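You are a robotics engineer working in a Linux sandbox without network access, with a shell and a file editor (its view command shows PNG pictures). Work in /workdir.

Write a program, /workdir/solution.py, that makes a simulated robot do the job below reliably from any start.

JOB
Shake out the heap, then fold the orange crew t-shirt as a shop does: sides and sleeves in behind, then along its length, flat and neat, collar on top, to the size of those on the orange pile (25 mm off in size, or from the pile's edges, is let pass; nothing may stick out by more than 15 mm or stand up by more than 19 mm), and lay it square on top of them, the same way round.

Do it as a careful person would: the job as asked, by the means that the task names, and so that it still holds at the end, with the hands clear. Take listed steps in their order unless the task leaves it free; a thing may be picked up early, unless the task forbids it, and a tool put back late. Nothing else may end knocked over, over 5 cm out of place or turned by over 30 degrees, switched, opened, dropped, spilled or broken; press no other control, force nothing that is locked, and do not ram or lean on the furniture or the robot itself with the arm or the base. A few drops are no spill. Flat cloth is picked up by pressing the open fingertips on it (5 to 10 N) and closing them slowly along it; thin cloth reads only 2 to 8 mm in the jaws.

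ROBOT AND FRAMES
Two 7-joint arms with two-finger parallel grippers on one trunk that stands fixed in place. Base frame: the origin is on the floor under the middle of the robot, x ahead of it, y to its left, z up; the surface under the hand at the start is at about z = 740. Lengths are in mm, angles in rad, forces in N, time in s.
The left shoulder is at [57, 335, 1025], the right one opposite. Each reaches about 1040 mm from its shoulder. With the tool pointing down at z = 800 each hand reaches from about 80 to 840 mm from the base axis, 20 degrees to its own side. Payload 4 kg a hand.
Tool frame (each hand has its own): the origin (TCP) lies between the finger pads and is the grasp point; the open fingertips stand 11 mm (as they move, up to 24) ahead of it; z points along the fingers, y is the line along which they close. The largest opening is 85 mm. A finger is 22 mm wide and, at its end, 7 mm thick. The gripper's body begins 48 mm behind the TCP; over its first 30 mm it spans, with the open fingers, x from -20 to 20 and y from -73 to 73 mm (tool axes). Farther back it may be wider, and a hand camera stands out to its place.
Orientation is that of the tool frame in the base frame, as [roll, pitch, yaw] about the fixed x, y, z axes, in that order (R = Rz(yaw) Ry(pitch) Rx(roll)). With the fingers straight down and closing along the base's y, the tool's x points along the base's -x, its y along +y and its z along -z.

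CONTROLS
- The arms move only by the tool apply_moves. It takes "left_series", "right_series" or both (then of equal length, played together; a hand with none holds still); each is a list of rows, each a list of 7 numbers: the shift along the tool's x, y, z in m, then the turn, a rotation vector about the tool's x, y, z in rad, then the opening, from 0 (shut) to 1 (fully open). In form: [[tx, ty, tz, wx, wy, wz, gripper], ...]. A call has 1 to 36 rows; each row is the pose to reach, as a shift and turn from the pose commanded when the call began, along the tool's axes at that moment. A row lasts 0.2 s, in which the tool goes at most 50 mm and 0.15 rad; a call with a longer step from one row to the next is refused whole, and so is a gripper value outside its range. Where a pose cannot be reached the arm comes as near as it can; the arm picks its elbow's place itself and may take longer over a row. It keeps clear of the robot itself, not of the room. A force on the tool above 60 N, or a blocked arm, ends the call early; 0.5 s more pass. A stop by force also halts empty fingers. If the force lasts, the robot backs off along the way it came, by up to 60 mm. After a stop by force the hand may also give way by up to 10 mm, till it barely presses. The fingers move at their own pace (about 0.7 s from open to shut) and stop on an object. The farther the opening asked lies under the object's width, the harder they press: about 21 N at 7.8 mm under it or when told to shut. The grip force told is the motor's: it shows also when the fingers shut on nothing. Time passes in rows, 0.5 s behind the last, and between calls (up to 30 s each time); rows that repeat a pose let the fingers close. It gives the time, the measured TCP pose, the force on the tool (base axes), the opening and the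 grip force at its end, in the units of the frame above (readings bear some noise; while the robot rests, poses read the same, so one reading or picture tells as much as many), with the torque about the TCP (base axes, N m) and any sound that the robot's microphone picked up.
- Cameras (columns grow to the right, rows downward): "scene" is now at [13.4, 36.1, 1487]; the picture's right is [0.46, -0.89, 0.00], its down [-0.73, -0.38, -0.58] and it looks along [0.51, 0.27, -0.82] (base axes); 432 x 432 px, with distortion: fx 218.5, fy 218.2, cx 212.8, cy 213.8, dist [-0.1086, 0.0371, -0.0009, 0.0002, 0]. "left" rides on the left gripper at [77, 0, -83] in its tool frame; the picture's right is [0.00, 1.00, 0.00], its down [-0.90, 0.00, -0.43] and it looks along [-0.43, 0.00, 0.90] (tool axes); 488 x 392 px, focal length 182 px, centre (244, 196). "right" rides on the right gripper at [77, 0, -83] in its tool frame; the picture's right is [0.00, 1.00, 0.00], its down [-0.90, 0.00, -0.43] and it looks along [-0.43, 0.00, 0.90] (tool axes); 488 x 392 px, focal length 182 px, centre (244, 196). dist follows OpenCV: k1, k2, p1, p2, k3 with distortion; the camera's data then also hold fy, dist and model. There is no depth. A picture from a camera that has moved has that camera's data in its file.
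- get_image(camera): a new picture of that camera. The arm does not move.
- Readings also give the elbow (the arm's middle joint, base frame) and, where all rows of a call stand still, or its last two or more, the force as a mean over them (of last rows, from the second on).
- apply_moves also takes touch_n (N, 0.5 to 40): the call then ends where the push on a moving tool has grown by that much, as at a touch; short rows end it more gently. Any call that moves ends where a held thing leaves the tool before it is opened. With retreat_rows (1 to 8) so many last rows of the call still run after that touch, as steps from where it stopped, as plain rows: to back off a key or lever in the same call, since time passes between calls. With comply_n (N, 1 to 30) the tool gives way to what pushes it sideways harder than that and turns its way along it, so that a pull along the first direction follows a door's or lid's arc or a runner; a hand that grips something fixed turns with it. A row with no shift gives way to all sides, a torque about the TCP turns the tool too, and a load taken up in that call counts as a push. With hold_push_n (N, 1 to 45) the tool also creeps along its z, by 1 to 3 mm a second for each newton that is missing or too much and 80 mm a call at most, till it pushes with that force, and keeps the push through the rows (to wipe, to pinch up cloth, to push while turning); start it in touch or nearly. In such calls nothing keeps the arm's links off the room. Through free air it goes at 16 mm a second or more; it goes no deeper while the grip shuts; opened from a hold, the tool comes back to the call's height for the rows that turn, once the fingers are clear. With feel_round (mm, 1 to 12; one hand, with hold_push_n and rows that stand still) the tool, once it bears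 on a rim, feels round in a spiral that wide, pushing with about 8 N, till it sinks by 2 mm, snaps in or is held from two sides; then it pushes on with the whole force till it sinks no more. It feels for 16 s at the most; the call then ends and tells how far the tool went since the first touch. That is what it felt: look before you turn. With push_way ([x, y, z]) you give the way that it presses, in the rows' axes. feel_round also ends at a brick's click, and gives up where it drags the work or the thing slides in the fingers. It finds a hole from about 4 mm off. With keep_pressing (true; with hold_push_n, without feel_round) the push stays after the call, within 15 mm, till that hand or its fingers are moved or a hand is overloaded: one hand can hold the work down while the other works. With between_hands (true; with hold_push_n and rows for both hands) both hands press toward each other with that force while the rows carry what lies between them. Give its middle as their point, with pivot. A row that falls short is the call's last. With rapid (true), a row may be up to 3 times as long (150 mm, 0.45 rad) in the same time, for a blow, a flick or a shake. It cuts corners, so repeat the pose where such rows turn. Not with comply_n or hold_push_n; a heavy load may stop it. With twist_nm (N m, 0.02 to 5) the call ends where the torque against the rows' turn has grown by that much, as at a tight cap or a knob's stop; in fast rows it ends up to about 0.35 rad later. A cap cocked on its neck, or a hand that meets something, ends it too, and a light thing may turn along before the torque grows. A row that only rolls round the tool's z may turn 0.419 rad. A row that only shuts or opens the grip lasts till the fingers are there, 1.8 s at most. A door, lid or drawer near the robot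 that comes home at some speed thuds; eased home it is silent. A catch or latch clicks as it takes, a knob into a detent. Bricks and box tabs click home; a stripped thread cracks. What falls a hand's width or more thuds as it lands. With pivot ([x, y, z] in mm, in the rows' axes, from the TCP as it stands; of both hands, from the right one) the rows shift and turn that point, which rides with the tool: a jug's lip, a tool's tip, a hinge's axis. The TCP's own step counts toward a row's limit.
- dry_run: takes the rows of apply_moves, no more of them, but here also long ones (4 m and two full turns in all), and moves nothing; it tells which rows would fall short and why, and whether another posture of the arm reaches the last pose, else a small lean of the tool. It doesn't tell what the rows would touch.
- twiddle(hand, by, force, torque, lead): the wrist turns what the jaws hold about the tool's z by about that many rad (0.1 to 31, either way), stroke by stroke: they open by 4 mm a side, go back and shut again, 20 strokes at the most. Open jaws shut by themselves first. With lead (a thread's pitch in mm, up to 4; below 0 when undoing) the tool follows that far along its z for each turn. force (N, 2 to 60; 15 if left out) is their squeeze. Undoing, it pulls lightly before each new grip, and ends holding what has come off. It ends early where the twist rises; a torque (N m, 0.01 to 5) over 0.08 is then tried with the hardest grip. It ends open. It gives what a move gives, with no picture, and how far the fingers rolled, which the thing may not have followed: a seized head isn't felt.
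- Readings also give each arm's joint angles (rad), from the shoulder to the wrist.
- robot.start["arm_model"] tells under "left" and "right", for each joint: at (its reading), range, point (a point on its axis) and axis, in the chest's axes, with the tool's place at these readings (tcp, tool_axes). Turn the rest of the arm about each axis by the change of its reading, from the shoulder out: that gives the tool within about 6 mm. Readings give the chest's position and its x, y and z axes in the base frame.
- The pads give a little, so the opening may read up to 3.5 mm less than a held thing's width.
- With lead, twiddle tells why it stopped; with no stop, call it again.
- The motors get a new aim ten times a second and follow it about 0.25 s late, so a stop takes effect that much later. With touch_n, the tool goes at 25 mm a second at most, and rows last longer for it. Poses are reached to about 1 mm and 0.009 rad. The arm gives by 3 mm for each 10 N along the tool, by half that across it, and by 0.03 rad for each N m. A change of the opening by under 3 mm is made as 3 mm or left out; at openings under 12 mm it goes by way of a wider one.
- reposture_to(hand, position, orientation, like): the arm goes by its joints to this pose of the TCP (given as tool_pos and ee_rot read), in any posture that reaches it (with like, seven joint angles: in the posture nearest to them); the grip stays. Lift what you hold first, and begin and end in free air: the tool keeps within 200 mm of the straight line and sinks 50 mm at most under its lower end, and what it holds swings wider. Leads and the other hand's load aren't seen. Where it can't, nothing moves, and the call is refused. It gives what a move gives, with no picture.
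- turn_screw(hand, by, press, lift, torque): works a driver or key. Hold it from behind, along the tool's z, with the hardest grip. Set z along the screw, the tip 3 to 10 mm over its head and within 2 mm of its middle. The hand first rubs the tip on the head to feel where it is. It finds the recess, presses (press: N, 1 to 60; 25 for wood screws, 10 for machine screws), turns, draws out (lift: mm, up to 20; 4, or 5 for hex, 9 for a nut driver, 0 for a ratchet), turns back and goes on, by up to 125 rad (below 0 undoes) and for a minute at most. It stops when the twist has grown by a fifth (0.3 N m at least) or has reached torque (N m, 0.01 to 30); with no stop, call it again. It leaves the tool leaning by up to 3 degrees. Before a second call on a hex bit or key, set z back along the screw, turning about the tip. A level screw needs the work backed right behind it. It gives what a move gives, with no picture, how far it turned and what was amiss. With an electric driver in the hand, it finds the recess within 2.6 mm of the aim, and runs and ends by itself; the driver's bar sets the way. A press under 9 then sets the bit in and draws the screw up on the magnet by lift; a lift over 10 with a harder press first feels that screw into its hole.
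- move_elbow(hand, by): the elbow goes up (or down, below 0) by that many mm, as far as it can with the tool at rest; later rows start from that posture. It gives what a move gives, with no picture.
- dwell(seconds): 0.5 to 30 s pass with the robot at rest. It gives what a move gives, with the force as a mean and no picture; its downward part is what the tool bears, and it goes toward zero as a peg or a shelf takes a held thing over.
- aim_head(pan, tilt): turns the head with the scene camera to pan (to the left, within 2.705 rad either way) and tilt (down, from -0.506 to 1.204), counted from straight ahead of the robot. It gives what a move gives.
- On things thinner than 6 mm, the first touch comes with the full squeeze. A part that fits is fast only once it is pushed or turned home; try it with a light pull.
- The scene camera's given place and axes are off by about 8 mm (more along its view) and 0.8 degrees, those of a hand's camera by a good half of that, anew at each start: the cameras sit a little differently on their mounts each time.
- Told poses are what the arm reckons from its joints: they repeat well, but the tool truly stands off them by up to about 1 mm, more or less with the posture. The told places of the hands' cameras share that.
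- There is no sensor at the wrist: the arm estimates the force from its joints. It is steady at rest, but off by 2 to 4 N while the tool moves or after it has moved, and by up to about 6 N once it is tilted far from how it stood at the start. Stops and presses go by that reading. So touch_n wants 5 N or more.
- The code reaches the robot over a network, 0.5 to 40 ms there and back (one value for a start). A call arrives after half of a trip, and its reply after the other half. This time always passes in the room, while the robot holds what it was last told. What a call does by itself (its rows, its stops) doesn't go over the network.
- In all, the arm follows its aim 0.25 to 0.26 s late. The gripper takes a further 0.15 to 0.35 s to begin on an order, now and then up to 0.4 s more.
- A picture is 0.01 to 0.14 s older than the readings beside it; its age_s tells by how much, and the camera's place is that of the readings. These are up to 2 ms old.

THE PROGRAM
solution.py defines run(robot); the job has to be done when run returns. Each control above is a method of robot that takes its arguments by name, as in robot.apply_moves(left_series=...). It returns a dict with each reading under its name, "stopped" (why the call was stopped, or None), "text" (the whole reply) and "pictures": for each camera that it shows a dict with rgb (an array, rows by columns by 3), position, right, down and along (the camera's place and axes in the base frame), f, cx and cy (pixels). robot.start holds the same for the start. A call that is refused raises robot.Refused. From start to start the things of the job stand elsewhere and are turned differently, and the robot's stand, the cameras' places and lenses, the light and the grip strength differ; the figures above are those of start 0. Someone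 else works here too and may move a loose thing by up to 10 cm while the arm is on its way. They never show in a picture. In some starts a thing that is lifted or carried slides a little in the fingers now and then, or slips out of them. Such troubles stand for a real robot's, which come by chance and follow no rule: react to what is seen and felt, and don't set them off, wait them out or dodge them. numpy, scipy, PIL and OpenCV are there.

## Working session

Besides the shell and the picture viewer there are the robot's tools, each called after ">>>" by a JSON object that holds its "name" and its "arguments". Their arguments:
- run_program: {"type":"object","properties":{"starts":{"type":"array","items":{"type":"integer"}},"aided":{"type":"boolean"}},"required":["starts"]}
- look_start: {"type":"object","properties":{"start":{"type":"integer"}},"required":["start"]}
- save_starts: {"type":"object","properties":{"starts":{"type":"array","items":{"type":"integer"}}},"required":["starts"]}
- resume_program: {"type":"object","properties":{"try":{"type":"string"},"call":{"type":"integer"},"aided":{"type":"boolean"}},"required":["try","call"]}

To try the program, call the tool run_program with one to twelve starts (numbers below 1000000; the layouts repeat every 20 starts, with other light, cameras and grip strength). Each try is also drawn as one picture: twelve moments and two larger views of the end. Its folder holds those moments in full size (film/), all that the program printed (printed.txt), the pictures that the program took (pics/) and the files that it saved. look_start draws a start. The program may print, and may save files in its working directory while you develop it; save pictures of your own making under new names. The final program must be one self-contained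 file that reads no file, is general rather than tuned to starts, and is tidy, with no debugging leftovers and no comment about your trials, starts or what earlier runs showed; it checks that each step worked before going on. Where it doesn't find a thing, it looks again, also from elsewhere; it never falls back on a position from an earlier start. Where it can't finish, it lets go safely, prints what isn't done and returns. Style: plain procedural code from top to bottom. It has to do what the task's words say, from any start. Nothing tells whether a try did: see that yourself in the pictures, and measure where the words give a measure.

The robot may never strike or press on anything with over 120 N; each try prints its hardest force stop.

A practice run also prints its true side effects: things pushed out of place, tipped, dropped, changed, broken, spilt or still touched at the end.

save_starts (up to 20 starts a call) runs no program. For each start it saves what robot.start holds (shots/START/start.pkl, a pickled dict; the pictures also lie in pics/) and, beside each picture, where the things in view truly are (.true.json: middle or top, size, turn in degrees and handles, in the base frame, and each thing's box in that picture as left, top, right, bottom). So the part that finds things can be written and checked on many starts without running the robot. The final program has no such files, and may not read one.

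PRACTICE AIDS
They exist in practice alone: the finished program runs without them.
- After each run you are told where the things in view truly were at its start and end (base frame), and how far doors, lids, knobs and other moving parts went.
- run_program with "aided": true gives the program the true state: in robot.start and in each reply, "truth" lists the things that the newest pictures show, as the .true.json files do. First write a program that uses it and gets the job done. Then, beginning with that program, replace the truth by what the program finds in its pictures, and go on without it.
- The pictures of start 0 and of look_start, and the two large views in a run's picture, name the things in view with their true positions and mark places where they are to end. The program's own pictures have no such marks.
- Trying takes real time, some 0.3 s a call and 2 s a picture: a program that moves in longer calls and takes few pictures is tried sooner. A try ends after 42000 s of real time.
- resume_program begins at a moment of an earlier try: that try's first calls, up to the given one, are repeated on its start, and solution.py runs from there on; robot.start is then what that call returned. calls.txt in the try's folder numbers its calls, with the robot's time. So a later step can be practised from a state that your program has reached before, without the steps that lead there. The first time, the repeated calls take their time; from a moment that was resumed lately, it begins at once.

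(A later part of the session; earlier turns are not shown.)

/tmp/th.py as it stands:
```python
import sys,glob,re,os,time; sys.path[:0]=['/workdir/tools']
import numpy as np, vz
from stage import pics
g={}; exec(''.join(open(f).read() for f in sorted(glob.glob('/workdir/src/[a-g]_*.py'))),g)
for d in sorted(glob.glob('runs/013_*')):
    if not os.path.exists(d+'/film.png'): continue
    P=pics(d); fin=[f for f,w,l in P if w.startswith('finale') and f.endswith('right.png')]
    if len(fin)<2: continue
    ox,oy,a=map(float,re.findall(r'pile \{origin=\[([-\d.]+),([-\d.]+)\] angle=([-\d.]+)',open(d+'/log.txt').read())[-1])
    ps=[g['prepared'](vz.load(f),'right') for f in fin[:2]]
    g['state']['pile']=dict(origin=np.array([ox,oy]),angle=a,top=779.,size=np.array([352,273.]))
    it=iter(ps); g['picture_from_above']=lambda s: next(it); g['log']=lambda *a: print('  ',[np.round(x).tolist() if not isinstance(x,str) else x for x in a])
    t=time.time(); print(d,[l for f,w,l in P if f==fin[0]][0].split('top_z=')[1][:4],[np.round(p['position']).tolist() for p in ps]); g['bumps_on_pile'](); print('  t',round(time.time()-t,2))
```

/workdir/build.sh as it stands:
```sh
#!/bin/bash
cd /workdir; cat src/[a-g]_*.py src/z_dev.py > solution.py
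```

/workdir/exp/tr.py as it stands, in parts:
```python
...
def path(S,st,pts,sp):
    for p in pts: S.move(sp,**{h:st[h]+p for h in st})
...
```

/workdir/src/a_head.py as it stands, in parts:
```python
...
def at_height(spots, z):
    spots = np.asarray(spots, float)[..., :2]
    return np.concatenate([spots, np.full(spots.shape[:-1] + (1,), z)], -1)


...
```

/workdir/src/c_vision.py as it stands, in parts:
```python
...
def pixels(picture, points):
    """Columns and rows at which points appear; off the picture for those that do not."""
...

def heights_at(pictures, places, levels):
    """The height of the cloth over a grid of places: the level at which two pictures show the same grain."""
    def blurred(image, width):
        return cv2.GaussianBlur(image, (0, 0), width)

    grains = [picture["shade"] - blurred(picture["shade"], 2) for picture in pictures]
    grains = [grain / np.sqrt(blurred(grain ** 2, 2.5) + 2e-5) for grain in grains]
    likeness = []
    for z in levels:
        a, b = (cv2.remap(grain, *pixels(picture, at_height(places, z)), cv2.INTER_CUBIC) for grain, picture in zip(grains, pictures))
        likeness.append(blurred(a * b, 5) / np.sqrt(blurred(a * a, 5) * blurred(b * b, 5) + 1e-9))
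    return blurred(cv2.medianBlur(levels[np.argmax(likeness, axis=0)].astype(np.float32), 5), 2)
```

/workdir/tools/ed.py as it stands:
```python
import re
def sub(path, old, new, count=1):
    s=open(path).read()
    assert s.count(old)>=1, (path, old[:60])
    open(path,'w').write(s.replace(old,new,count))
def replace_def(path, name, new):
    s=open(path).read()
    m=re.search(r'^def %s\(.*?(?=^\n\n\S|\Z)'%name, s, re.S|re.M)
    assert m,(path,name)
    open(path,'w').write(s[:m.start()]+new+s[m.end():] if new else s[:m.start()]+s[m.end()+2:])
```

View /workdir/view/th.png

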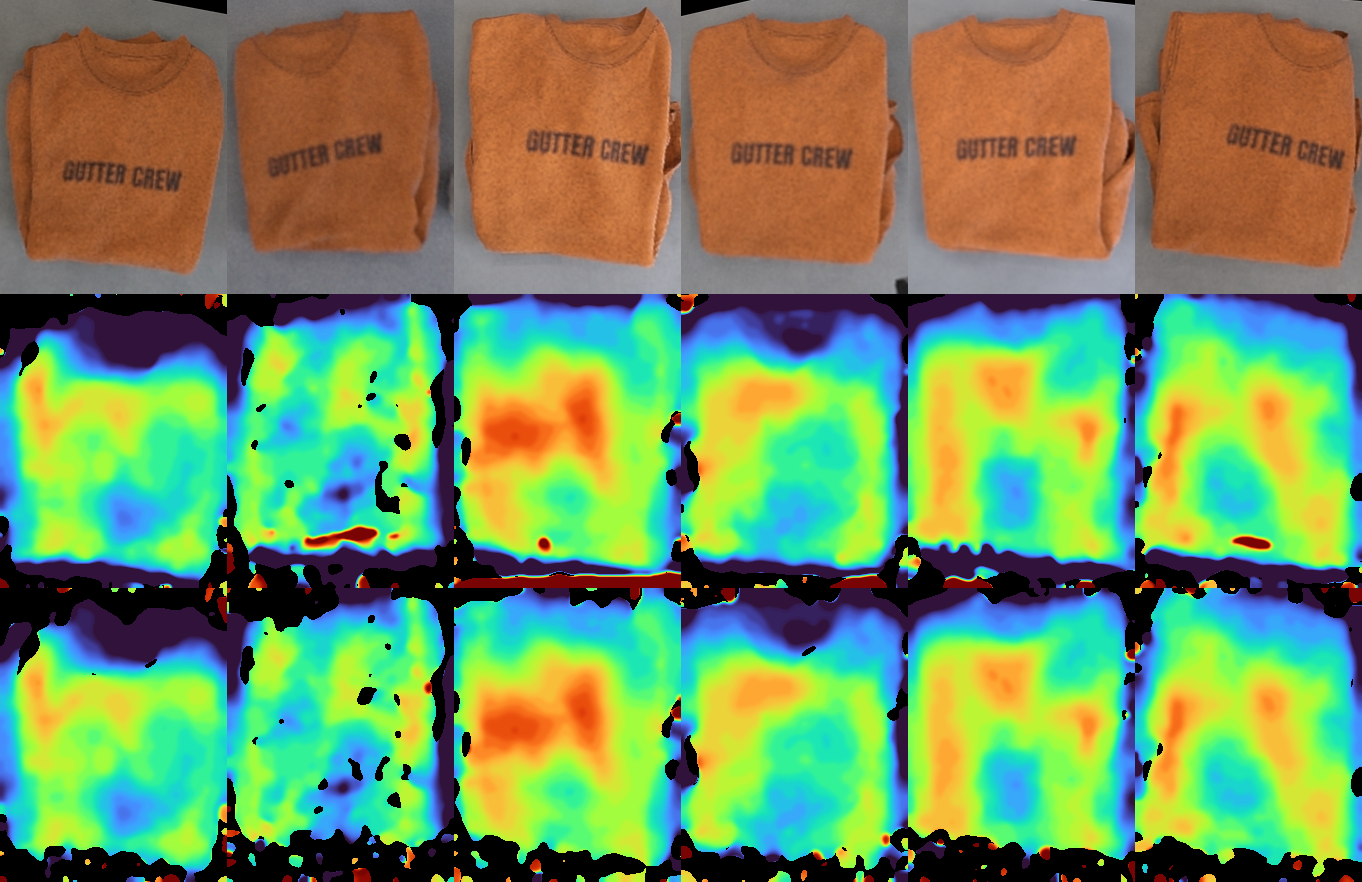

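```bash
cd /workdir && python3 - <<'E'
import sys; sys.path[:0]=['tools']
from ed import *
replace_def('src/c_vision.py','heights_at','''def heights_at(pictures, places, levels):
    """The height of the cloth over a grid of places: the level at which two pictures, side by side, show the same grain.

    Where they match at no level, the lowest is given.
    """
    def blurred(image, width):
        return cv2.GaussianBlur(image, (0, 0), width)

    grains = [picture["shade"] - gaussian_filter1d(picture["shade"], 2, axis=1) for picture in pictures]
    grains = [grain / np.sqrt(blurred(grain ** 2, 2.5) + 2e-5) for grain in grains]
    likeness = []
    for z in levels:
        a, b = (cv2.remap(grain, *pixels(picture, at_height(places, z)), cv2.INTER_CUBIC) for grain, picture in zip(grains, pictures))
        likeness.append(blurred(a * b, 5) / np.sqrt(blurred(a * a, 5) * blurred(b * b, 5) + 1e-9))
    heights = np.where(np.max(likeness, axis=0) > 0.45, levels[np.argmax(likeness, axis=0)], levels[0]).astype(np.uint16)
    return blurred(cv2.medianBlur((heights - levels[0]).astype(np.uint8), 9).astype(np.float32), 2) + levels[0]
''')
sub('src/c_vision.py','''    heights = np.where(np.max(likeness, axis=0) > 0.45, levels[np.argmax(likeness, axis=0)], levels[0]).astype(np.uint16)
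    return blurred(cv2.medianBlur((heights - levels[0]).astype(np.uint8), 9).astype(np.float32), 2) + levels[0]''','''    best = np.where(np.max(likeness, axis=0) > 0.45, np.argmax(likeness, axis=0), 0).astype(np.uint8)
    return blurred(levels[cv2.medianBlur(best, 9)], 2)''')
E
python3 /tmp/th.py
```

```text
runs/013_start148 819  [[646.0, -138.0, 1228.0], [646.0, -258.0, 1228.0]]
   ['heights', [779.0, 801.0, 811.0, 817.0]]
   ['bumps', [[64.0, 118.0, 16.0], [12.0, 118.0, 14.0], [24.0, 77.0, 10.0], [34.0, -7.0, 10.0]]]
  t 0.14
runs/013_start149 816  [[595.0, -248.0, 1230.0], [596.0, -368.0, 1229.0]]
   ['heights', [779.0, 799.0, 808.0, 828.0]]
   ['bumps', [[76.0, -118.0, 29.0], [-0.0, -118.0, 18.0], [39.0, -98.0, 13.0], [-150.0, 117.0, 11.0]]]
  t 0.13
runs/013_start155 818  [[506.0, -136.0, 1228.0], [506.0, -255.0, 1228.0]]
   ['heights', [797.0, 807.0, 820.0, 823.0]]
   ['bumps', [[24.0, -22.0, 16.0], [-3.0, 78.0, 14.0], [14.0, 118.0, 13.0], [9.0, 38.0, 12.0]]]
  t 0.13
runs/013_start156 818  [[532.0, -180.0, 1229.0], [533.0, -301.0, 1229.0]]
   ['heights', [789.0, 801.0, 813.0, 815.0]]
   ['bumps', [[48.0, 67.0, 14.0], [61.0, 26.0, 14.0], [24.0, 101.0, 10.0], [-36.0, 118.0, 10.0]]]
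  t 0.13
runs/013_start158 817  [[520.0, -155.0, 1229.0], [520.0, -275.0, 1229.0]]
   ['heights', [793.0, 805.0, 815.0, 817.0]]
   ['bumps', [[5.0, -102.0, 12.0], [65.0, 23.0, 12.0], [-64.0, 117.0, 10.0], [-22.0, 117.0, 10.0]]]
  t 0.13
runs/013_start159 817  [[567.0, -161.0, 1231.0], [567.0, -281.0, 1231.0]]
   ['heights', [794.0, 805.0, 814.0, 821.0]]
   ['bumps', [[6.0, 118.0, 16.0], [36.0, -29.0, 12.0], [48.0, 118.0, 11.0], [-48.0, 118.0, 10.0]]]
  t 0.13
```

```bash
cd /workdir && ./build.sh && mkdir -p old/b014 && cp src/*.py old/b014/ && TL=40 timeout 500 python3 sim/mock.py solution.py 1 aided=1 2>&1 | tail -n 3; grep -v "^[0-9.]*   \." local/m_1/log.txt | grep -v " pic " | cut -c1-200 | tail -n 20
```

```text
18.8 trail 183 684
20.5 pinch {left=[673,121]} 50
28.0 span 624 720 610
30.7 depth 378
33.0 lay
39.9 head [-0.18,-0.14,-0.46,-0.48,0.79,-0.80] 175 0.55
39.9 FIT {score=656 origin=[911,243] angle=1.58 ink=0.00 face=None area=191 neck=0.57 sh=[0.69,0.80] sl=[0.11,0.60] side=[0.00,0.01] hem=[0.00,0.00]}
39.9 faint 0.73 2.76
39.9 faint 0.46 2.30
39.9 flap 234 509
39.9 pinch {left=[416,468]} 25
48.8 follow [0.00,0.00,0.00] 0.00 32 153
48.8 follow [0.00,0.00,0.00] 0.00 32 153
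51.1 follow [0.00,0.00,0.00] 0.00 41 153
51.1 short {left=[10,-0.09] right=[0.00,0.00]} [4.95,14,19,20,26,28,nan,nan,nan,nan,nan,nan,nan,nan,nan]
52.6 follow [0.00,0.00,0.00] 0.00 45 153
52.6 short {left=[-0.11,-0.09] right=[0.00,0.00]} [-3.54,2.94,9,10,16,23,25,nan,nan,nan,nan,nan,nan,nan,nan]
56.6 FIT {score=656 origin=[910,263] angle=1.57 ink=0.00 face=None area=97 neck=0.00 sh=[0.00,0.00] sl=[0.00,0.00] side=[0.00,0.00] hem=[0.09,0.00]}
56.6 side {right=[-73,484] left=[92,100]} [-56,-67,-71,-73,-75,-76,-75,-74,-58,-55,-55,-39,0.09,15,16] [-110,-25]
56.6 SETBACK a side does not lie out for folding
```

>>> {"name": "run_program", "arguments": {"starts": [160,161,162,163,164,165,166,167,168,169,170,171], "aided": true}}

```text
start 160: the program ran to its end; ended at 162 s after 98 calls; force stops 0; side effects: none; picture: runs/014_start160/film.png
truly, at the start (base frame, mm): orange crew t-shirt middle [446.0, 253.0, 784.0], its own corners (two of the hem, then the upper outer ends) [[353.0, 245.0, 743.0], [457.0, 271.0, 742.0], [366.0, 128.0, 752.0], [378.0, 312.0, 741.0]], the middle of its top edge [556.0, 221.0, 744.0], 12% lying open; folded crew t-shirt middle [588.0, -188.0, 769.0], turned -91.0 degrees; folded crew t-shirt middle [605.0, -186.0, 749.0], turned -94.0 degrees
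truly, at the end (base frame, mm): orange crew t-shirt middle [579.0, -185.0, 791.0], its own corners (two of the hem, then the upper outer ends) [[717.0, -95.0, 781.0], [677.0, -344.0, 743.0], [663.0, -209.0, 788.0], [671.0, -177.0, 785.0]], the middle of its top edge [769.0, -185.0, 781.0], 32% lying open; folded crew t-shirt middle [588.0, -188.0, 769.0], turned -91.0 degrees; folded crew t-shirt middle [605.0, -186.0, 749.0], turned -94.0 degrees

start 161: the program ran to its end; ended at 174 s after 108 calls; force stops 0; side effects: none; picture: runs/014_start161/film.png
truly, at the start (base frame, mm): orange crew t-shirt middle [447.0, 253.0, 784.0], its own corners (two of the hem, then the upper outer ends) [[353.0, 245.0, 743.0], [457.0, 271.0, 742.0], [366.0, 128.0, 752.0], [378.0, 312.0, 741.0]], the middle of its top edge [556.0, 221.0, 744.0], 12% lying open
truly, at the end (base frame, mm): orange crew t-shirt middle [656.0, -234.0, 790.0], its own corners (two of the hem, then the upper outer ends) [[758.0, -123.0, 795.0], [740.0, -392.0, 754.0], [783.0, -246.0, 781.0], [734.0, -268.0, 784.0]], the middle of its top edge [810.0, -97.0, 770.0], 34% lying open; folded crew t-shirt middle [668.0, -250.0, 769.0], turned -77.0 degrees; folded crew t-shirt middle [681.0, -238.0, 749.0], turned -80.0 degrees

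start 162: the program ran to its end; ended at 157 s after 98 calls; force stops 0; side effects: none; picture: runs/014_start162/film.png
truly, at the start (base frame, mm): orange crew t-shirt middle [446.0, 253.0, 784.0], its own corners (two of the hem, then the upper outer ends) [[353.0, 245.0, 743.0], [457.0, 271.0, 742.0], [366.0, 128.0, 752.0], [378.0, 312.0, 741.0]], the middle of its top edge [556.0, 221.0, 744.0], 12% lying open
truly, at the end (base frame, mm): orange crew t-shirt middle [640.0, -299.0, 791.0], its own corners (two of the hem, then the upper outer ends) [[769.0, -174.0, 782.0], [780.0, -433.0, 742.0], [767.0, -311.0, 785.0], [700.0, -308.0, 784.0]], the middle of its top edge [799.0, -208.0, 781.0], 32% lying open; folded crew t-shirt middle [656.0, -302.0, 769.0], turned -74.0 degrees; folded crew t-shirt middle [667.0, -292.0, 749.0], turned -77.0 degrees; downspout adapter middle [540.0, -535.0, 761.0], turned -90.0 degrees; fine screen middle [665.0, -558.0, 784.0], turned -90.0 degrees

start 163: the program ran to its end; ended at 180 s after 108 calls; force stops 0; side effects: none; picture: runs/014_start163/film.png
truly, at the start (base frame, mm): orange crew t-shirt middle [447.0, 253.0, 784.0], its own corners (two of the hem, then the upper outer ends) [[353.0, 245.0, 743.0], [457.0, 271.0, 742.0], [366.0, 128.0, 752.0], [378.0, 312.0, 741.0]], the middle of its top edge [556.0, 221.0, 744.0], 12% lying open
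truly, at the end (base frame, mm): orange crew t-shirt middle [609.0, -311.0, 791.0], its own corners (two of the hem, then the upper outer ends) [[685.0, -180.0, 781.0], [645.0, -467.0, 750.0], [695.0, -374.0, 780.0], [715.0, -323.0, 780.0]], the middle of its top edge [810.0, -277.0, 767.0], 34% lying open; folded crew t-shirt middle [614.0, -313.0, 769.0], turned -90.0 degrees; folded crew t-shirt middle [631.0, -310.0, 749.0], turned -92.0 degrees; downspout adapter middle [540.0, -535.0, 761.0], turned -90.0 degrees; fine screen middle [665.0, -558.0, 784.0], turned -90.0 degrees

start 164: the program ran to its end; ended at 171 s after 105 calls; force stops 0; side effects: none; picture: runs/014_start164/film.png
truly, at the start (base frame, mm): orange crew t-shirt middle [447.0, 253.0, 784.0], its own corners (two of the hem, then the upper outer ends) [[353.0, 245.0, 743.0], [457.0, 271.0, 742.0], [366.0, 128.0, 752.0], [378.0, 312.0, 741.0]], the middle of its top edge [556.0, 221.0, 744.0], 12% lying open; folded crew t-shirt middle [578.0, -208.0, 769.0], turned -86.0 degrees; folded crew t-shirt middle [594.0, -199.0, 749.0], turned -89.0 degrees
truly, at the end (base frame, mm): orange crew t-shirt middle [566.0, -203.0, 791.0], its own corners (two of the hem, then the upper outer ends) [[696.0, -53.0, 776.0], [621.0, -345.0, 742.0], [653.0, -249.0, 780.0], [659.0, -169.0, 783.0]], the middle of its top edge [764.0, -168.0, 780.0], 34% lying open; folded crew t-shirt middle [578.0, -208.0, 769.0], turned -86.0 degrees; folded crew t-shirt middle [594.0, -199.0, 749.0], turned -89.0 degrees

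start 165: the program ran to its end; ended at 97 s after 54 calls; force stops 0; side effects: shirt is still touched; picture: runs/014_start165/film.png
truly, at the start (base frame, mm): orange crew t-shirt middle [463.0, 208.0, 784.0], its own corners (two of the hem, then the upper outer ends) [[557.0, 215.0, 743.0], [453.0, 189.0, 742.0], [544.0, 333.0, 752.0], [532.0, 148.0, 741.0]], the middle of its top edge [354.0, 239.0, 744.0], 12% lying open; folded crew t-shirt middle [616.0, -203.0, 769.0], turned -93.0 degrees
truly, at the end (base frame, mm): orange crew t-shirt middle [477.0, 284.0, 753.0], its own corners (two of the hem, then the upper outer ends) [[849.0, 504.0, 742.0], [404.0, 453.0, 757.0], [394.0, -71.0, 793.0], [338.0, 540.0, 742.0]], the middle of its top edge [277.0, 174.0, 742.0], 51% lying open; folded crew t-shirt middle [616.0, -203.0, 769.0], turned -93.0 degrees; folded crew t-shirt middle [633.0, -205.0, 749.0], turned -96.0 degrees
out of time

start 166: the program ran to its end; ended at 153 s after 97 calls; force stops 0; side effects: none; picture: runs/014_start166/film.png
truly, at the start (base frame, mm): orange crew t-shirt middle [463.0, 207.0, 784.0], its own corners (two of the hem, then the upper outer ends) [[557.0, 215.0, 743.0], [453.0, 189.0, 742.0], [544.0, 333.0, 752.0], [532.0, 148.0, 741.0]], the middle of its top edge [354.0, 239.0, 744.0], 12% lying open; folded crew t-shirt middle [514.0, -189.0, 769.0], turned -105.0 degrees; folded crew t-shirt middle [529.0, -183.0, 749.0], turned -107.0 degrees
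truly, at the end (base frame, mm): orange crew t-shirt middle [499.0, -182.0, 793.0], its own corners (two of the hem, then the upper outer ends) [[666.0, -146.0, 795.0], [493.0, -332.0, 781.0], [646.0, -189.0, 785.0], [549.0, -204.0, 783.0]], the middle of its top edge [698.0, -203.0, 781.0], 31% lying open; folded crew t-shirt middle [514.0, -189.0, 769.0], turned -105.0 degrees; folded crew t-shirt middle [529.0, -183.0, 749.0], turned -107.0 degrees

start 167: the program ran to its end; ended at 218 s after 127 calls; force stops 0; side effects: none; picture: runs/014_start167/film.png
truly, at the start (base frame, mm): orange crew t-shirt middle [463.0, 207.0, 784.0], its own corners (two of the hem, then the upper outer ends) [[557.0, 215.0, 743.0], [453.0, 189.0, 742.0], [544.0, 333.0, 752.0], [532.0, 148.0, 741.0]], the middle of its top edge [354.0, 239.0, 744.0], 12% lying open
truly, at the end (base frame, mm): orange crew t-shirt middle [553.0, -302.0, 792.0], its own corners (two of the hem, then the upper outer ends) [[689.0, -158.0, 782.0], [618.0, -433.0, 789.0], [687.0, -303.0, 788.0], [624.0, -281.0, 797.0]], the middle of its top edge [741.0, -279.0, 781.0], 32% lying open; folded crew t-shirt middle [574.0, -299.0, 769.0], turned -86.0 degrees; folded crew t-shirt middle [589.0, -291.0, 749.0], turned -89.0 degrees; downspout adapter middle [540.0, -535.0, 761.0], turned -90.0 degrees

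start 168: the program ran to its end; ended at 155 s after 98 calls; force stops 0; side effects: none; picture: runs/014_start168/film.png
truly, at the start (base frame, mm): orange crew t-shirt middle [447.0, 253.0, 784.0], its own corners (two of the hem, then the upper outer ends) [[353.0, 245.0, 743.0], [457.0, 271.0, 742.0], [366.0, 128.0, 752.0], [378.0, 312.0, 741.0]], the middle of its top edge [556.0, 221.0, 744.0], 12% lying open
truly, at the end (base frame, mm): orange crew t-shirt middle [680.0, -190.0, 790.0], its own corners (two of the hem, then the upper outer ends) [[805.0, -44.0, 783.0], [846.0, -324.0, 760.0], [787.0, -205.0, 796.0], [736.0, -222.0, 784.0]], the middle of its top edge [851.0, -129.0, 781.0], 33% lying open; folded crew t-shirt middle [684.0, -198.0, 769.0], turned -80.0 degrees; folded crew t-shirt middle [697.0, -184.0, 749.0], turned -82.0 degrees

start 169: the program ran to its end; ended at 233 s after 142 calls; force stops 0; side effects: none; picture: runs/014_start169/film.png
truly, at the start (base frame, mm): orange crew t-shirt middle [463.0, 207.0, 784.0], its own corners (two of the hem, then the upper outer ends) [[557.0, 215.0, 743.0], [453.0, 189.0, 742.0], [544.0, 333.0, 752.0], [532.0, 148.0, 741.0]], the middle of its top edge [354.0, 239.0, 744.0], 12% lying open
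truly, at the end (base frame, mm): orange crew t-shirt middle [609.0, -311.0, 789.0], its own corners (two of the hem, then the upper outer ends) [[730.0, -237.0, 790.0], [633.0, -474.0, 750.0], [760.0, -332.0, 793.0], [667.0, -294.0, 785.0]], the middle of its top edge [803.0, -214.0, 761.0], 35% lying open; folded crew t-shirt middle [619.0, -314.0, 769.0], turned -88.0 degrees; folded crew t-shirt middle [635.0, -308.0, 749.0], turned -90.0 degrees; downspout adapter middle [540.0, -535.0, 761.0], turned -90.0 degrees; fine screen middle [665.0, -558.0, 784.0], turned -90.0 degrees

start 170: the program ran to its end; ended at 166 s after 99 calls; force stops 0; side effects: none; picture: runs/014_start170/film.png
truly, at the start (base frame, mm): orange crew t-shirt middle [463.0, 208.0, 784.0], its own corners (two of the hem, then the upper outer ends) [[557.0, 215.0, 743.0], [453.0, 189.0, 742.0], [544.0, 333.0, 752.0], [532.0, 148.0, 741.0]], the middle of its top edge [354.0, 239.0, 744.0], 12% lying open; folded crew t-shirt middle [545.0, -185.0, 769.0], turned -103.0 degrees; folded crew t-shirt middle [560.0, -180.0, 749.0], turned -106.0 degrees
truly, at the end (base frame, mm): orange crew t-shirt middle [446.0, 275.0, 757.0], its own corners (two of the hem, then the upper outer ends) [[343.0, 345.0, 777.0], [409.0, 152.0, 754.0], [350.0, 327.0, 747.0], [438.0, 291.0, 768.0]], the middle of its top edge [255.0, 240.0, 742.0], 26% lying open

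start 171: the program ran to its end; ended at 97 s after 62 calls; force stops 0; side effects: shirt is still touched; picture: runs/014_start171/film.png
truly, at the start (base frame, mm): orange crew t-shirt middle [463.0, 207.0, 784.0], its own corners (two of the hem, then the upper outer ends) [[557.0, 215.0, 743.0], [453.0, 189.0, 742.0], [544.0, 333.0, 752.0], [532.0, 148.0, 741.0]], the middle of its top edge [354.0, 239.0, 744.0], 12% lying open
truly, at the end (base frame, mm): orange crew t-shirt middle [533.0, 230.0, 750.0], its own corners (two of the hem, then the upper outer ends) [[884.0, 339.0, 752.0], [867.0, 254.0, 756.0], [378.0, 162.0, 771.0], [404.0, 195.0, 789.0]], the middle of its top edge [245.0, 164.0, 742.0], 46% lying open
```

```bash
cd /workdir; for k in 160 161 162 163 164 165; do echo "== $k K=$((k%12))"; grep -v "^[0-9.]*   \." runs/014_start$k/log.txt | grep -v " pic " | grep -v "follow\|faint\| head \| lay$\|over pile\|hang \|trail" | cut -c1-230; grep "pic right" runs/014_start$k/log.txt | grep -o "^[0-9.]*\|top_z=[0-9]*" | tr '\n' ' '; echo; done
```

```text
== 160 K=4
8.0 pile {origin=[588,-185] angle=-0.02 size=[350,270] top=779}
10.5 FIT {score=342 origin=[993,331] angle=2.19 ink=0.00 face=None area=39 neck=0.00 sh=[0.00,0.16] sl=[0.00,0.65] side=[0.00,0.00] hem=[0.00,0.00]}
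13.0 pinch {right=[390,133]} 50
31.3 pinch {left=[637,327]} 50
43.7 span 603 720 719
46.4 depth 458
59.0 FIT {score=1192 origin=[934,255] angle=1.70 ink=0.00 face=None area=200 neck=0.92 sh=[0.85,0.93] sl=[0.08,0.83] side=[0.00,0.80] hem=[0.00,0.27]}
59.0 crease [-0.90,226] 4.79 [-247,573]
59.0 flap 203 469
59.0 pinch {left=[461,396]} 25
73.3 short {left=[10,-0.04] right=[14,0.02]} [7.35,11,15,17,19,19,19,18,18,nan,nan,nan,nan,nan,13]
75.6 short {left=[-6.89,-0.03] right=[-4.77,0.01]} [-9,-6.21,-3.72,-1.81,-0.72,-0.26,-0.18,-0.37,-0.28,nan,nan,nan,nan,nan,-4.88]
81.5 FIT {score=1192 origin=[938,232] angle=1.69 ink=0.00 face=None area=255 neck=0.95 sh=[0.31,0.91] sl=[0.00,0.96] side=[0.00,0.97] hem=[0.00,0.90]}
81.5 side {right=[348,507] left=[229,20]} [10,6.86,4.24,3.87,3.87,6.85,6.85,7.20,5.22,3.12,2.10,4.41,6.73,9,8] [3.56,3.81]
81.5 pinch {left=[891,457] right=[393,517]} 38
93.4 short {left=[-5.47,-0.00] right=[-1.78,0.03]} [-6.76,-5.57,-4.22,-6.25,-6.43,-7.27,-7.56,-5.93,-4.69,-7.35,-6.57,-4.81,-2.40,2.38,5.78]
99.2 strip [[-106,-117,-122,-131,-144,-147,-152],[117,115,115,111,107,106,106]] -8 680
99.2 pinch {left=[906,333] right=[935,161]} 60
109.9 short {left=[17,0.02] right=[15,0.01]} [18,19,18,16,15,15,15,15,16,16]
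112.7 short {left=[7.72,0.04] right=[1.36,0.03]} [9,9,7.59,5.29,3.63,3.88,2.89,2.01,1.64,1.78]
118.7 pile {origin=[589,-185] angle=-0.02 size=[350,270] top=779}
121.3 strip [[-126,-132,-137,-138,-138,-135,-135],[136,144,149,153,153,148,140]] 323 669
121.3 packet 104 [324,326] 344
121.3 pinch {left=[577,293] right=[613,88]} 64
145.4 heights [789,802,811,833]
145.4 bumps [[-165,118,31],[63,-25,13],[-24,118,11],[51,16,9]]
157.9 heights [790,802,809,825]
157.9 bumps [[-165,118,23],[-134,89,9],[41,118,9],[50,-29,9]]
159.2 END 23 [5.59,27,21,25]
7.0 8.0 10.5 81.5 99.2 118.7 121.3 144.1 top_z=818 top_z= top_z= 145.4 top_z=818 top_z= top_z= 156.7 top_z=814 top_z= top_z= 157.9 top_z=814 top_z= top_z= 159.2 top_z=814 top_z= top_z= 
== 161 K=5
8.1 pile {origin=[667,-249] angle=0.21 size=[357,277] top=779}
10.1 FIT {score=357 origin=[986,343] angle=2.21 ink=0.00 face=None area=41 neck=0.00 sh=[0.00,0.21] sl=[0.00,0.66] side=[0.00,0.00] hem=[0.00,0.00]}
11.8 pinch {right=[390,124]} 50
28.0 pinch {left=[613,316]} 50
41.4 span 580 720 719
44.8 depth 458
58.8 FIT {score=1254 origin=[924,271] angle=1.76 ink=0.00 face=None area=204 neck=0.90 sh=[0.85,0.95] sl=[0.17,0.94] side=[0.00,0.64] hem=[0.00,0.10]}
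58.8 crease [-0.85,220] 9 [-228,580]
58.8 flap 204 471
58.8 pinch {left=[440,383]} 25
65.9 pinch {left=[447,379]} 30
75.6 short {left=[-3.28,-0.05] right=[10,0.00]} [-6.50,-2.06,2.65,3.37,4.66,7.12,10,11,12,nan,nan,nan,nan,nan,nan]
77.3 short {left=[-4.69,-0.03] right=[4.84,-0.00]} [-8,-3.55,0.27,1.22,1.02,2.17,2.51,4.92,6.37,nan,nan,nan,nan,nan,5.41]
83.9 FIT {score=1254 origin=[929,242] angle=1.74 ink=0.00 face=None area=267 neck=0.94 sh=[0.52,0.96] sl=[0.00,0.95] side=[0.00,0.98] hem=[0.00,0.92]}
83.9 side {right=[347,509] left=[227,18]} [12,4.84,0.38,0.39,-0.61,-6.01,-6.08,-8,-10,-14,-17,-19,-17,-17,-13] [2.37,-25]
83.9 pinch {left=[873,463] right=[369,499]} 38
95.0 short {left=[-1.90,-0.00] right=[-4.93,0.00]} [-3.25,-1.71,-1.48,-1.55,-1.41,-0.68,-2.56,-4.56,-5.30,-6.47,-7.74,-6.19,-4.93,-2.98,-2.91]
101.5 strip [[-110,-126,-137,-147,-160,-168,-162],[113,110,106,98,89,84,82]] -21 677
101.5 pinch {left=[891,347] right=[932,157]} 44
113.5 short {left=[11,0.01] right=[12,-0.02]} [-11,14,13,10,8,7.88,9,10,13,15]
116.1 short {left=[7.58,-0.00] right=[8,-0.00]} [1.06,9,8,7.08,7.39,7.29,9,10,9,7.31]
118.9 short {left=[3.02,0.01] right=[0.82,0.01]} [-0.76,3.99,2.95,1.75,1.41,2.62,3.70,2.95,1.52,-0.53]
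125.0 pile {origin=[666,-249] angle=0.21 size=[357,277] top=779}
127.0 strip [[-156,-165,-167,-166,-161,-156,-151],[117,118,122,133,137,135,131]] 322 677
127.0 packet 112 [329,327] 349
127.0 pinch {left=[579,252] right=[622,33]} 64
137.0 pinch {right=[615,36]} 78
160.1 heights [800,811,819,823]
160.1 bumps [[-165,-118,12],[-126,-102,11],[45,-20,11],[-151,86,7.56]]
169.4 heights [797,807,814,815]
169.4 bumps [[-48,100,7.78],[-9,116,7.78],[-154,83,7.78],[86,93,7.71]]
170.6 END 7.78 [8,37,28,47]
6.3 8.1 10.1 83.9 101.5 125.0 127.0 159.1 top_z=819 top_z= top_z= 160.1 top_z=819 top_z= top_z= top_z= top_z= 168.3 top_z=813 top_z= top_z= 169.4 top_z=813 top_z= top_z= top_z= top_z= 170.6 top_z=813 top_z= top_z= 
== 162 K=6
7.0 pile {origin=[647,-301] angle=0.27 size=[347,269] top=779}
9.1 FIT {score=341 origin=[990,346] angle=2.19 ink=0.00 face=None area=39 neck=0.00 sh=[0.00,0.18] sl=[0.00,0.64] side=[0.00,0.00] hem=[0.00,0.00]}
11.7 pinch {right=[390,139]} 50
27.2 pinch {left=[638,303]} 50
38.1 span 650 720 719
40.9 depth 474
55.0 FIT {score=1268 origin=[930,287] angle=1.74 ink=0.00 face=None area=197 neck=0.95 sh=[0.91,0.96] sl=[0.17,0.94] side=[0.00,0.65] hem=[0.00,0.10]}
55.0 crease [-0.85,236] 26 [-253,584]
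55.0 flap 210 479
55.0 pinch {left=[440,412]} 25
67.3 short {left=[-5.69,-0.02] right=[3.31,-0.02]} [-12,-4.56,-2.69,-1.25,-0.97,-1.27,-1.77,-1.69,-0.55,nan,nan,nan,nan,nan,5.95]
72.9 FIT {score=1268 origin=[924,278] angle=1.73 ink=0.00 face=None area=251 neck=0.88 sh=[0.38,0.85] sl=[0.00,0.96] side=[0.00,0.91] hem=[0.00,0.55]}
72.9 side {right=[346,509] left=[224,33]} [9,3.68,2.56,1.36,1.20,1.52,1.36,1.68,-0.17,-2.04,-1.43,-12,-15,-12,-5.39] [2.22,-16]
72.9 pinch {left=[855,493] right=[366,538]} 38
84.2 short {left=[13,0.00] right=[16,0.03]} [13,12,12,16,17,14,11,12,12,11,13,15,18,20,21]
86.4 short {left=[-0.81,0.02] right=[2.73,0.01]} [-3.11,-0.91,0.91,1.78,3.22,4.65,2.96,1.67,0.46,0.34,1.83,2.28,4.19,3.80,3.13]
92.0 strip [[-106,-113,-118,-127,-135,-154,-135],[117,123,126,125,121,121,119]] 2.88 675
92.0 pinch {left=[880,367] right=[906,193]} 60
102.4 short {left=[21,0.09] right=[5.62,0.08]} [22,22,20,17,13,10,10,9,6.33,5.00]
105.2 short {left=[2.78,0.05] right=[-3.70,0.03]} [4.49,4.03,2.67,0.85,-1.26,-3.72,-4.22,-6.31,-4.55,0.68]
112.3 pile {origin=[649,-301] angle=0.27 size=[349,270] top=779}
115.4 strip [[-145,-151,-157,-160,-155,-147,-133],[125,129,131,134,136,135,129]] 329 662
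115.4 packet 118 [333,328] 332
115.4 pinch {left=[549,316] right=[595,85]} 64
140.8 heights [786,802,809,812]
140.8 bumps [[-57,-102,10],[-165,103,9],[72,-80,9],[-17,-87,8]]
151.7 heights [784,799,805,807]
151.7 bumps [[-49,70,7.87],[93,108,7.53],[36,-10,5.87],[54,82,5.87]]
152.8 END 7.87 [9,35,10,33]
6.0 7.0 9.1 72.9 92.0 112.3 115.4 139.5 top_z=817 top_z= top_z= 140.8 top_z=817 top_z= top_z= top_z= top_z= top_z= 150.7 top_z=814 top_z= top_z= 151.7 top_z=814 top_z= top_z= top_z= top_z= top_z= 152.8 top_z=814 top_z= top_z= top_z= top_z= 
== 163 K=7
7.1 pile {origin=[621,-318] angle=0.00 size=[348,271] top=779}
9.6 FIT {score=340 origin=[997,331] angle=2.18 ink=0.00 face=None area=38 neck=0.00 sh=[0.00,0.15] sl=[0.00,0.65] side=[0.00,0.00] hem=[0.00,0.00]}
12.2 pinch {right=[393,136]} 50
30.7 pinch {left=[574,295]} 50
44.3 span 634 720 719
46.8 depth 422
59.2 FIT {score=1296 origin=[940,261] angle=1.71 ink=0.00 face=None area=197 neck=0.97 sh=[0.84,0.97] sl=[0.17,0.91] side=[0.00,0.79] hem=[0.00,0.28]}
59.2 crease [-0.97,262] 22 [-239,587]
59.2 flap 213 498
59.2 pinch {left=[434,402]} 25
72.0 short {left=[-9,-0.04] right=[0.00,0.00]} [-11,-9,-5.40,-1.90,-0.45,-0.07,-0.19,0.45,5.22,nan,nan,nan,nan,nan,nan]
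78.1 FIT {score=1296 origin=[933,243] angle=1.69 ink=0.00 face=None area=256 neck=0.93 sh=[0.36,0.82] sl=[0.00,0.93] side=[0.00,0.89] hem=[0.00,0.42]}
78.1 side {right=[349,507] left=[241,31]} [12,5.00,2.61,0.97,-2.17,-4.19,-5.09,-4.87,-7.47,-9,-10,-15,-17,-11,-5.90] [3.66,-17]
78.1 pinch {left=[873,478] right=[387,526]} 38
89.1 short {left=[-5.05,0.03] right=[11,0.05]} [-6.93,-3.25,-3.74,-3.02,0.18,2.01,0.16,1.17,4.19,4.96,6.43,10,13,16,19]
91.1 short {left=[-0.65,0.01] right=[2.27,0.02]} [-2.96,-1.11,1.20,0.75,2.38,1.71,-0.30,-2.19,-2.26,-1.22,0.56,2.03,3.23,5.00,7.13]
96.8 strip [[-103,-118,-130,-138,-144,-154,-138],[114,118,119,118,116,119,119]] -2.50 666
96.8 pinch {left=[889,346] right=[924,164]} 44
108.0 short {left=[23,0.12] right=[1.84,0.09]} [25,27,23,16,10,6.26,4.89,3.54,3.79,3.58]
110.7 short {left=[3.20,0.05] right=[-1.76,0.01]} [4.99,4.74,3.60,1.25,-1.98,-4.65,-7.53,-5.12,-0.91,3.86]
118.3 pile {origin=[621,-318] angle=0.00 size=[348,271] top=779}
120.7 strip [[-156,-162,-170,-174,-169,-159,-135],[112,127,132,132,127,121,122]] 314 660
120.7 packet 118 [324,311] 341
120.7 pinch {left=[577,294] right=[620,63]} 64
131.3 pinch {right=[613,67]} 78
139.0 pinch {right=[606,71]} 95
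165.1 heights [774,805,816,839]
165.1 bumps [[-117,118,34],[24,-55,16],[-165,-118,14],[-27,-70,13]]
175.6 heights [785,804,812,815]
175.6 bumps [[66,86,11],[-165,118,11],[-124,60,9],[31,-57,9]]
176.8 END 11 [12,38,33,21]
6.0 7.1 9.6 78.1 96.8 118.3 120.7 163.2 top_z=823 top_z= top_z= 165.1 top_z=823 top_z= top_z= top_z= top_z= top_z= top_z= 174.3 top_z=815 top_z= top_z= 175.6 top_z=815 top_z= top_z= top_z= top_z= top_z= top_z= 176.8 top_z=815 top_z= top_z= top_z= top_z= 
== 164 K=8
6.6 pile {origin=[579,-208] angle=0.07 size=[357,277] top=779}
8.8 FIT {score=347 origin=[991,325] angle=2.18 ink=0.00 face=None area=39 neck=0.00 sh=[0.00,0.17] sl=[0.00,0.66] side=[0.00,0.00] hem=[0.00,0.00]}
11.5 pinch {right=[386,132]} 50
30.1 pinch {left=[611,234]} 50
42.3 span 650 720 720
45.0 depth 426
58.5 FIT {score=1108 origin=[933,255] angle=1.69 ink=0.00 face=None area=196 neck=0.82 sh=[0.87,0.77] sl=[0.08,0.74] side=[0.00,0.90] hem=[0.00,0.32]}
58.5 crease [-0.94,258] 26 [-247,574]
58.5 flap 219 497
58.5 pinch {left=[431,411]} 25
70.2 short {left=[5.58,-0.03] right=[14,-0.01]} [4.01,6.36,7.26,11,13,13,13,13,nan,nan,nan,nan,nan,nan,15]
71.9 short {left=[2.59,-0.01] right=[1.33,0.01]} [0.07,3.66,4.31,4.39,5.13,4.73,5.22,5.39,nan,nan,nan,nan,nan,nan,0.72]
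77.6 FIT {score=1108 origin=[931,233] angle=1.68 ink=0.00 face=None area=260 neck=0.92 sh=[0.31,0.95] sl=[0.00,0.84] side=[0.00,0.97] hem=[0.00,0.88]}
77.6 side {right=[344,500] left=[234,20]} [5.25,2.89,1.85,-0.84,-1.21,-1.91,-1.62,-1.99,-3.15,-3.22,-2.29,0.95,-4.75,0.16,5.06] [-1.99,-3.87]
77.6 pinch {left=[885,463] right=[396,520]} 38
87.0 short {left=[-19,0.02] right=[-7.41,0.03]} [-21,-17,-19,-17,-15,-13,-12,-11,-12,-13,-11,-9,-6.67,-4.19,-3.03]
90.7 short {left=[-2.68,0.02] right=[2.55,0.01]} [-4.82,-1.81,-2.80,-0.21,3.21,3.11,2.19,1.13,0.35,-0.77,-0.69,0.84,3.54,5.01,7.31]
98.0 strip [[-118,-126,-134,-139,-142,-146,-138],[118,120,121,118,115,118,122]] -7.94 675
98.0 pinch {left=[893,341] right=[927,136]} 44
109.9 short {left=[16,0.08] right=[3.29,0.04]} [17,17,14,10,7.59,6.24,3.57,0.54,3.69,7.54]
112.7 short {left=[-0.86,0.02] right=[-2.65,0.00]} [-2.17,-0.78,-0.43,-0.96,-1.64,-4.97,-6.78,-9,-2.72,4.41]
119.5 pile {origin=[579,-209] angle=0.08 size=[357,277] top=779}
122.3 strip [[-155,-165,-171,-170,-168,-163,-133],[123,131,146,151,147,140,131]] 307 669
122.3 packet 122 [321,303] 355
122.3 pinch {left=[583,295] right=[623,53]} 64
132.6 pinch {right=[616,57]} 78
156.9 heights [790,808,821,825]
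156.9 bumps [[-22,-90,17],[15,-70,15],[54,-54,14],[48,20,13]]
166.3 heights [788,806,814,818]
166.3 bumps [[-110,118,12],[-9,-118,11],[-165,-102,11],[12,26,9]]
167.4 END 12 [15,40,29,28]
5.6 6.6 8.8 77.6 98.0 119.5 122.3 155.0 top_z=819 top_z= top_z= 156.9 top_z=819 top_z= top_z= 165.2 top_z=816 top_z= top_z= 166.3 top_z=816 top_z= top_z= 167.4 top_z=816 top_z= top_z= 
== 165 K=9
8.2 pile {origin=[619,-200] angle=-0.07 size=[350,270] top=779}
10.6 FIT {score=383 origin=[-67,65] angle=-0.87 ink=0.00 face=None area=42 neck=0.00 sh=[0.00,0.21] sl=[0.00,0.74] side=[0.00,0.00] hem=[0.00,0.00]}
12.3 pinch {right=[516,339]} 50
28.6 pinch {left=[518,251]} 50
39.6 span 650 720 720
42.3 depth 450
54.9 FIT {score=1134 origin=[911,277] angle=1.71 ink=0.00 face=None area=194 neck=0.64 sh=[0.89,0.87] sl=[0.16,0.88] side=[0.00,0.70] hem=[0.00,0.23]}
54.9 crease [-0.76,221] 32 [-266,555]
67.8 pinch {left=[540,286]} 50
79.7 span 650 720 719
82.8 depth 482
97.0 FIT {score=1072 origin=[921,288] angle=1.73 ink=0.00 face=None area=175 neck=0.86 sh=[0.64,0.61] sl=[0.09,0.86] side=[0.00,0.71] hem=[0.00,0.15]}
97.0 crease [-0.75,259] 74 [-263,572]
7.2 8.2 10.6 
```

```bash
cd /workdir && python3 tools/hmap.py e1 runs/014_start16[0-4] ; python3 tools/hmap.py e2 runs/014_start16[6-9]
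```

```text
runs/014_start160 table 742 top pct 5/50/95/99.5 [782. 801. 809. 812.] corr 0.87
runs/014_start161 table 758 top pct 5/50/95/99.5 [784. 805. 813. 815.] corr 0.81
runs/014_start162 table 765 top pct 5/50/95/99.5 [781. 798. 804. 806.] corr 0.76
runs/014_start163 table 786 top pct 5/50/95/99.5 [783. 803. 812. 815.] corr 0.59
runs/014_start164 table 778 top pct 5/50/95/99.5 [781. 805. 814. 833.] corr 0.61
runs/014_start166 table 749 top pct 5/50/95/99.5 [785. 802. 810. 813.] corr 0.90
runs/014_start167 table 739 top pct 5/50/95/99.5 [783. 800. 806. 807.] corr 0.91
runs/014_start168 table 741 top pct 5/50/95/99.5 [786. 801. 809. 811.] corr 0.91
runs/014_start169 table 743 top pct 5/50/95/99.5 [783. 800. 809. 811.] corr 0.85
```

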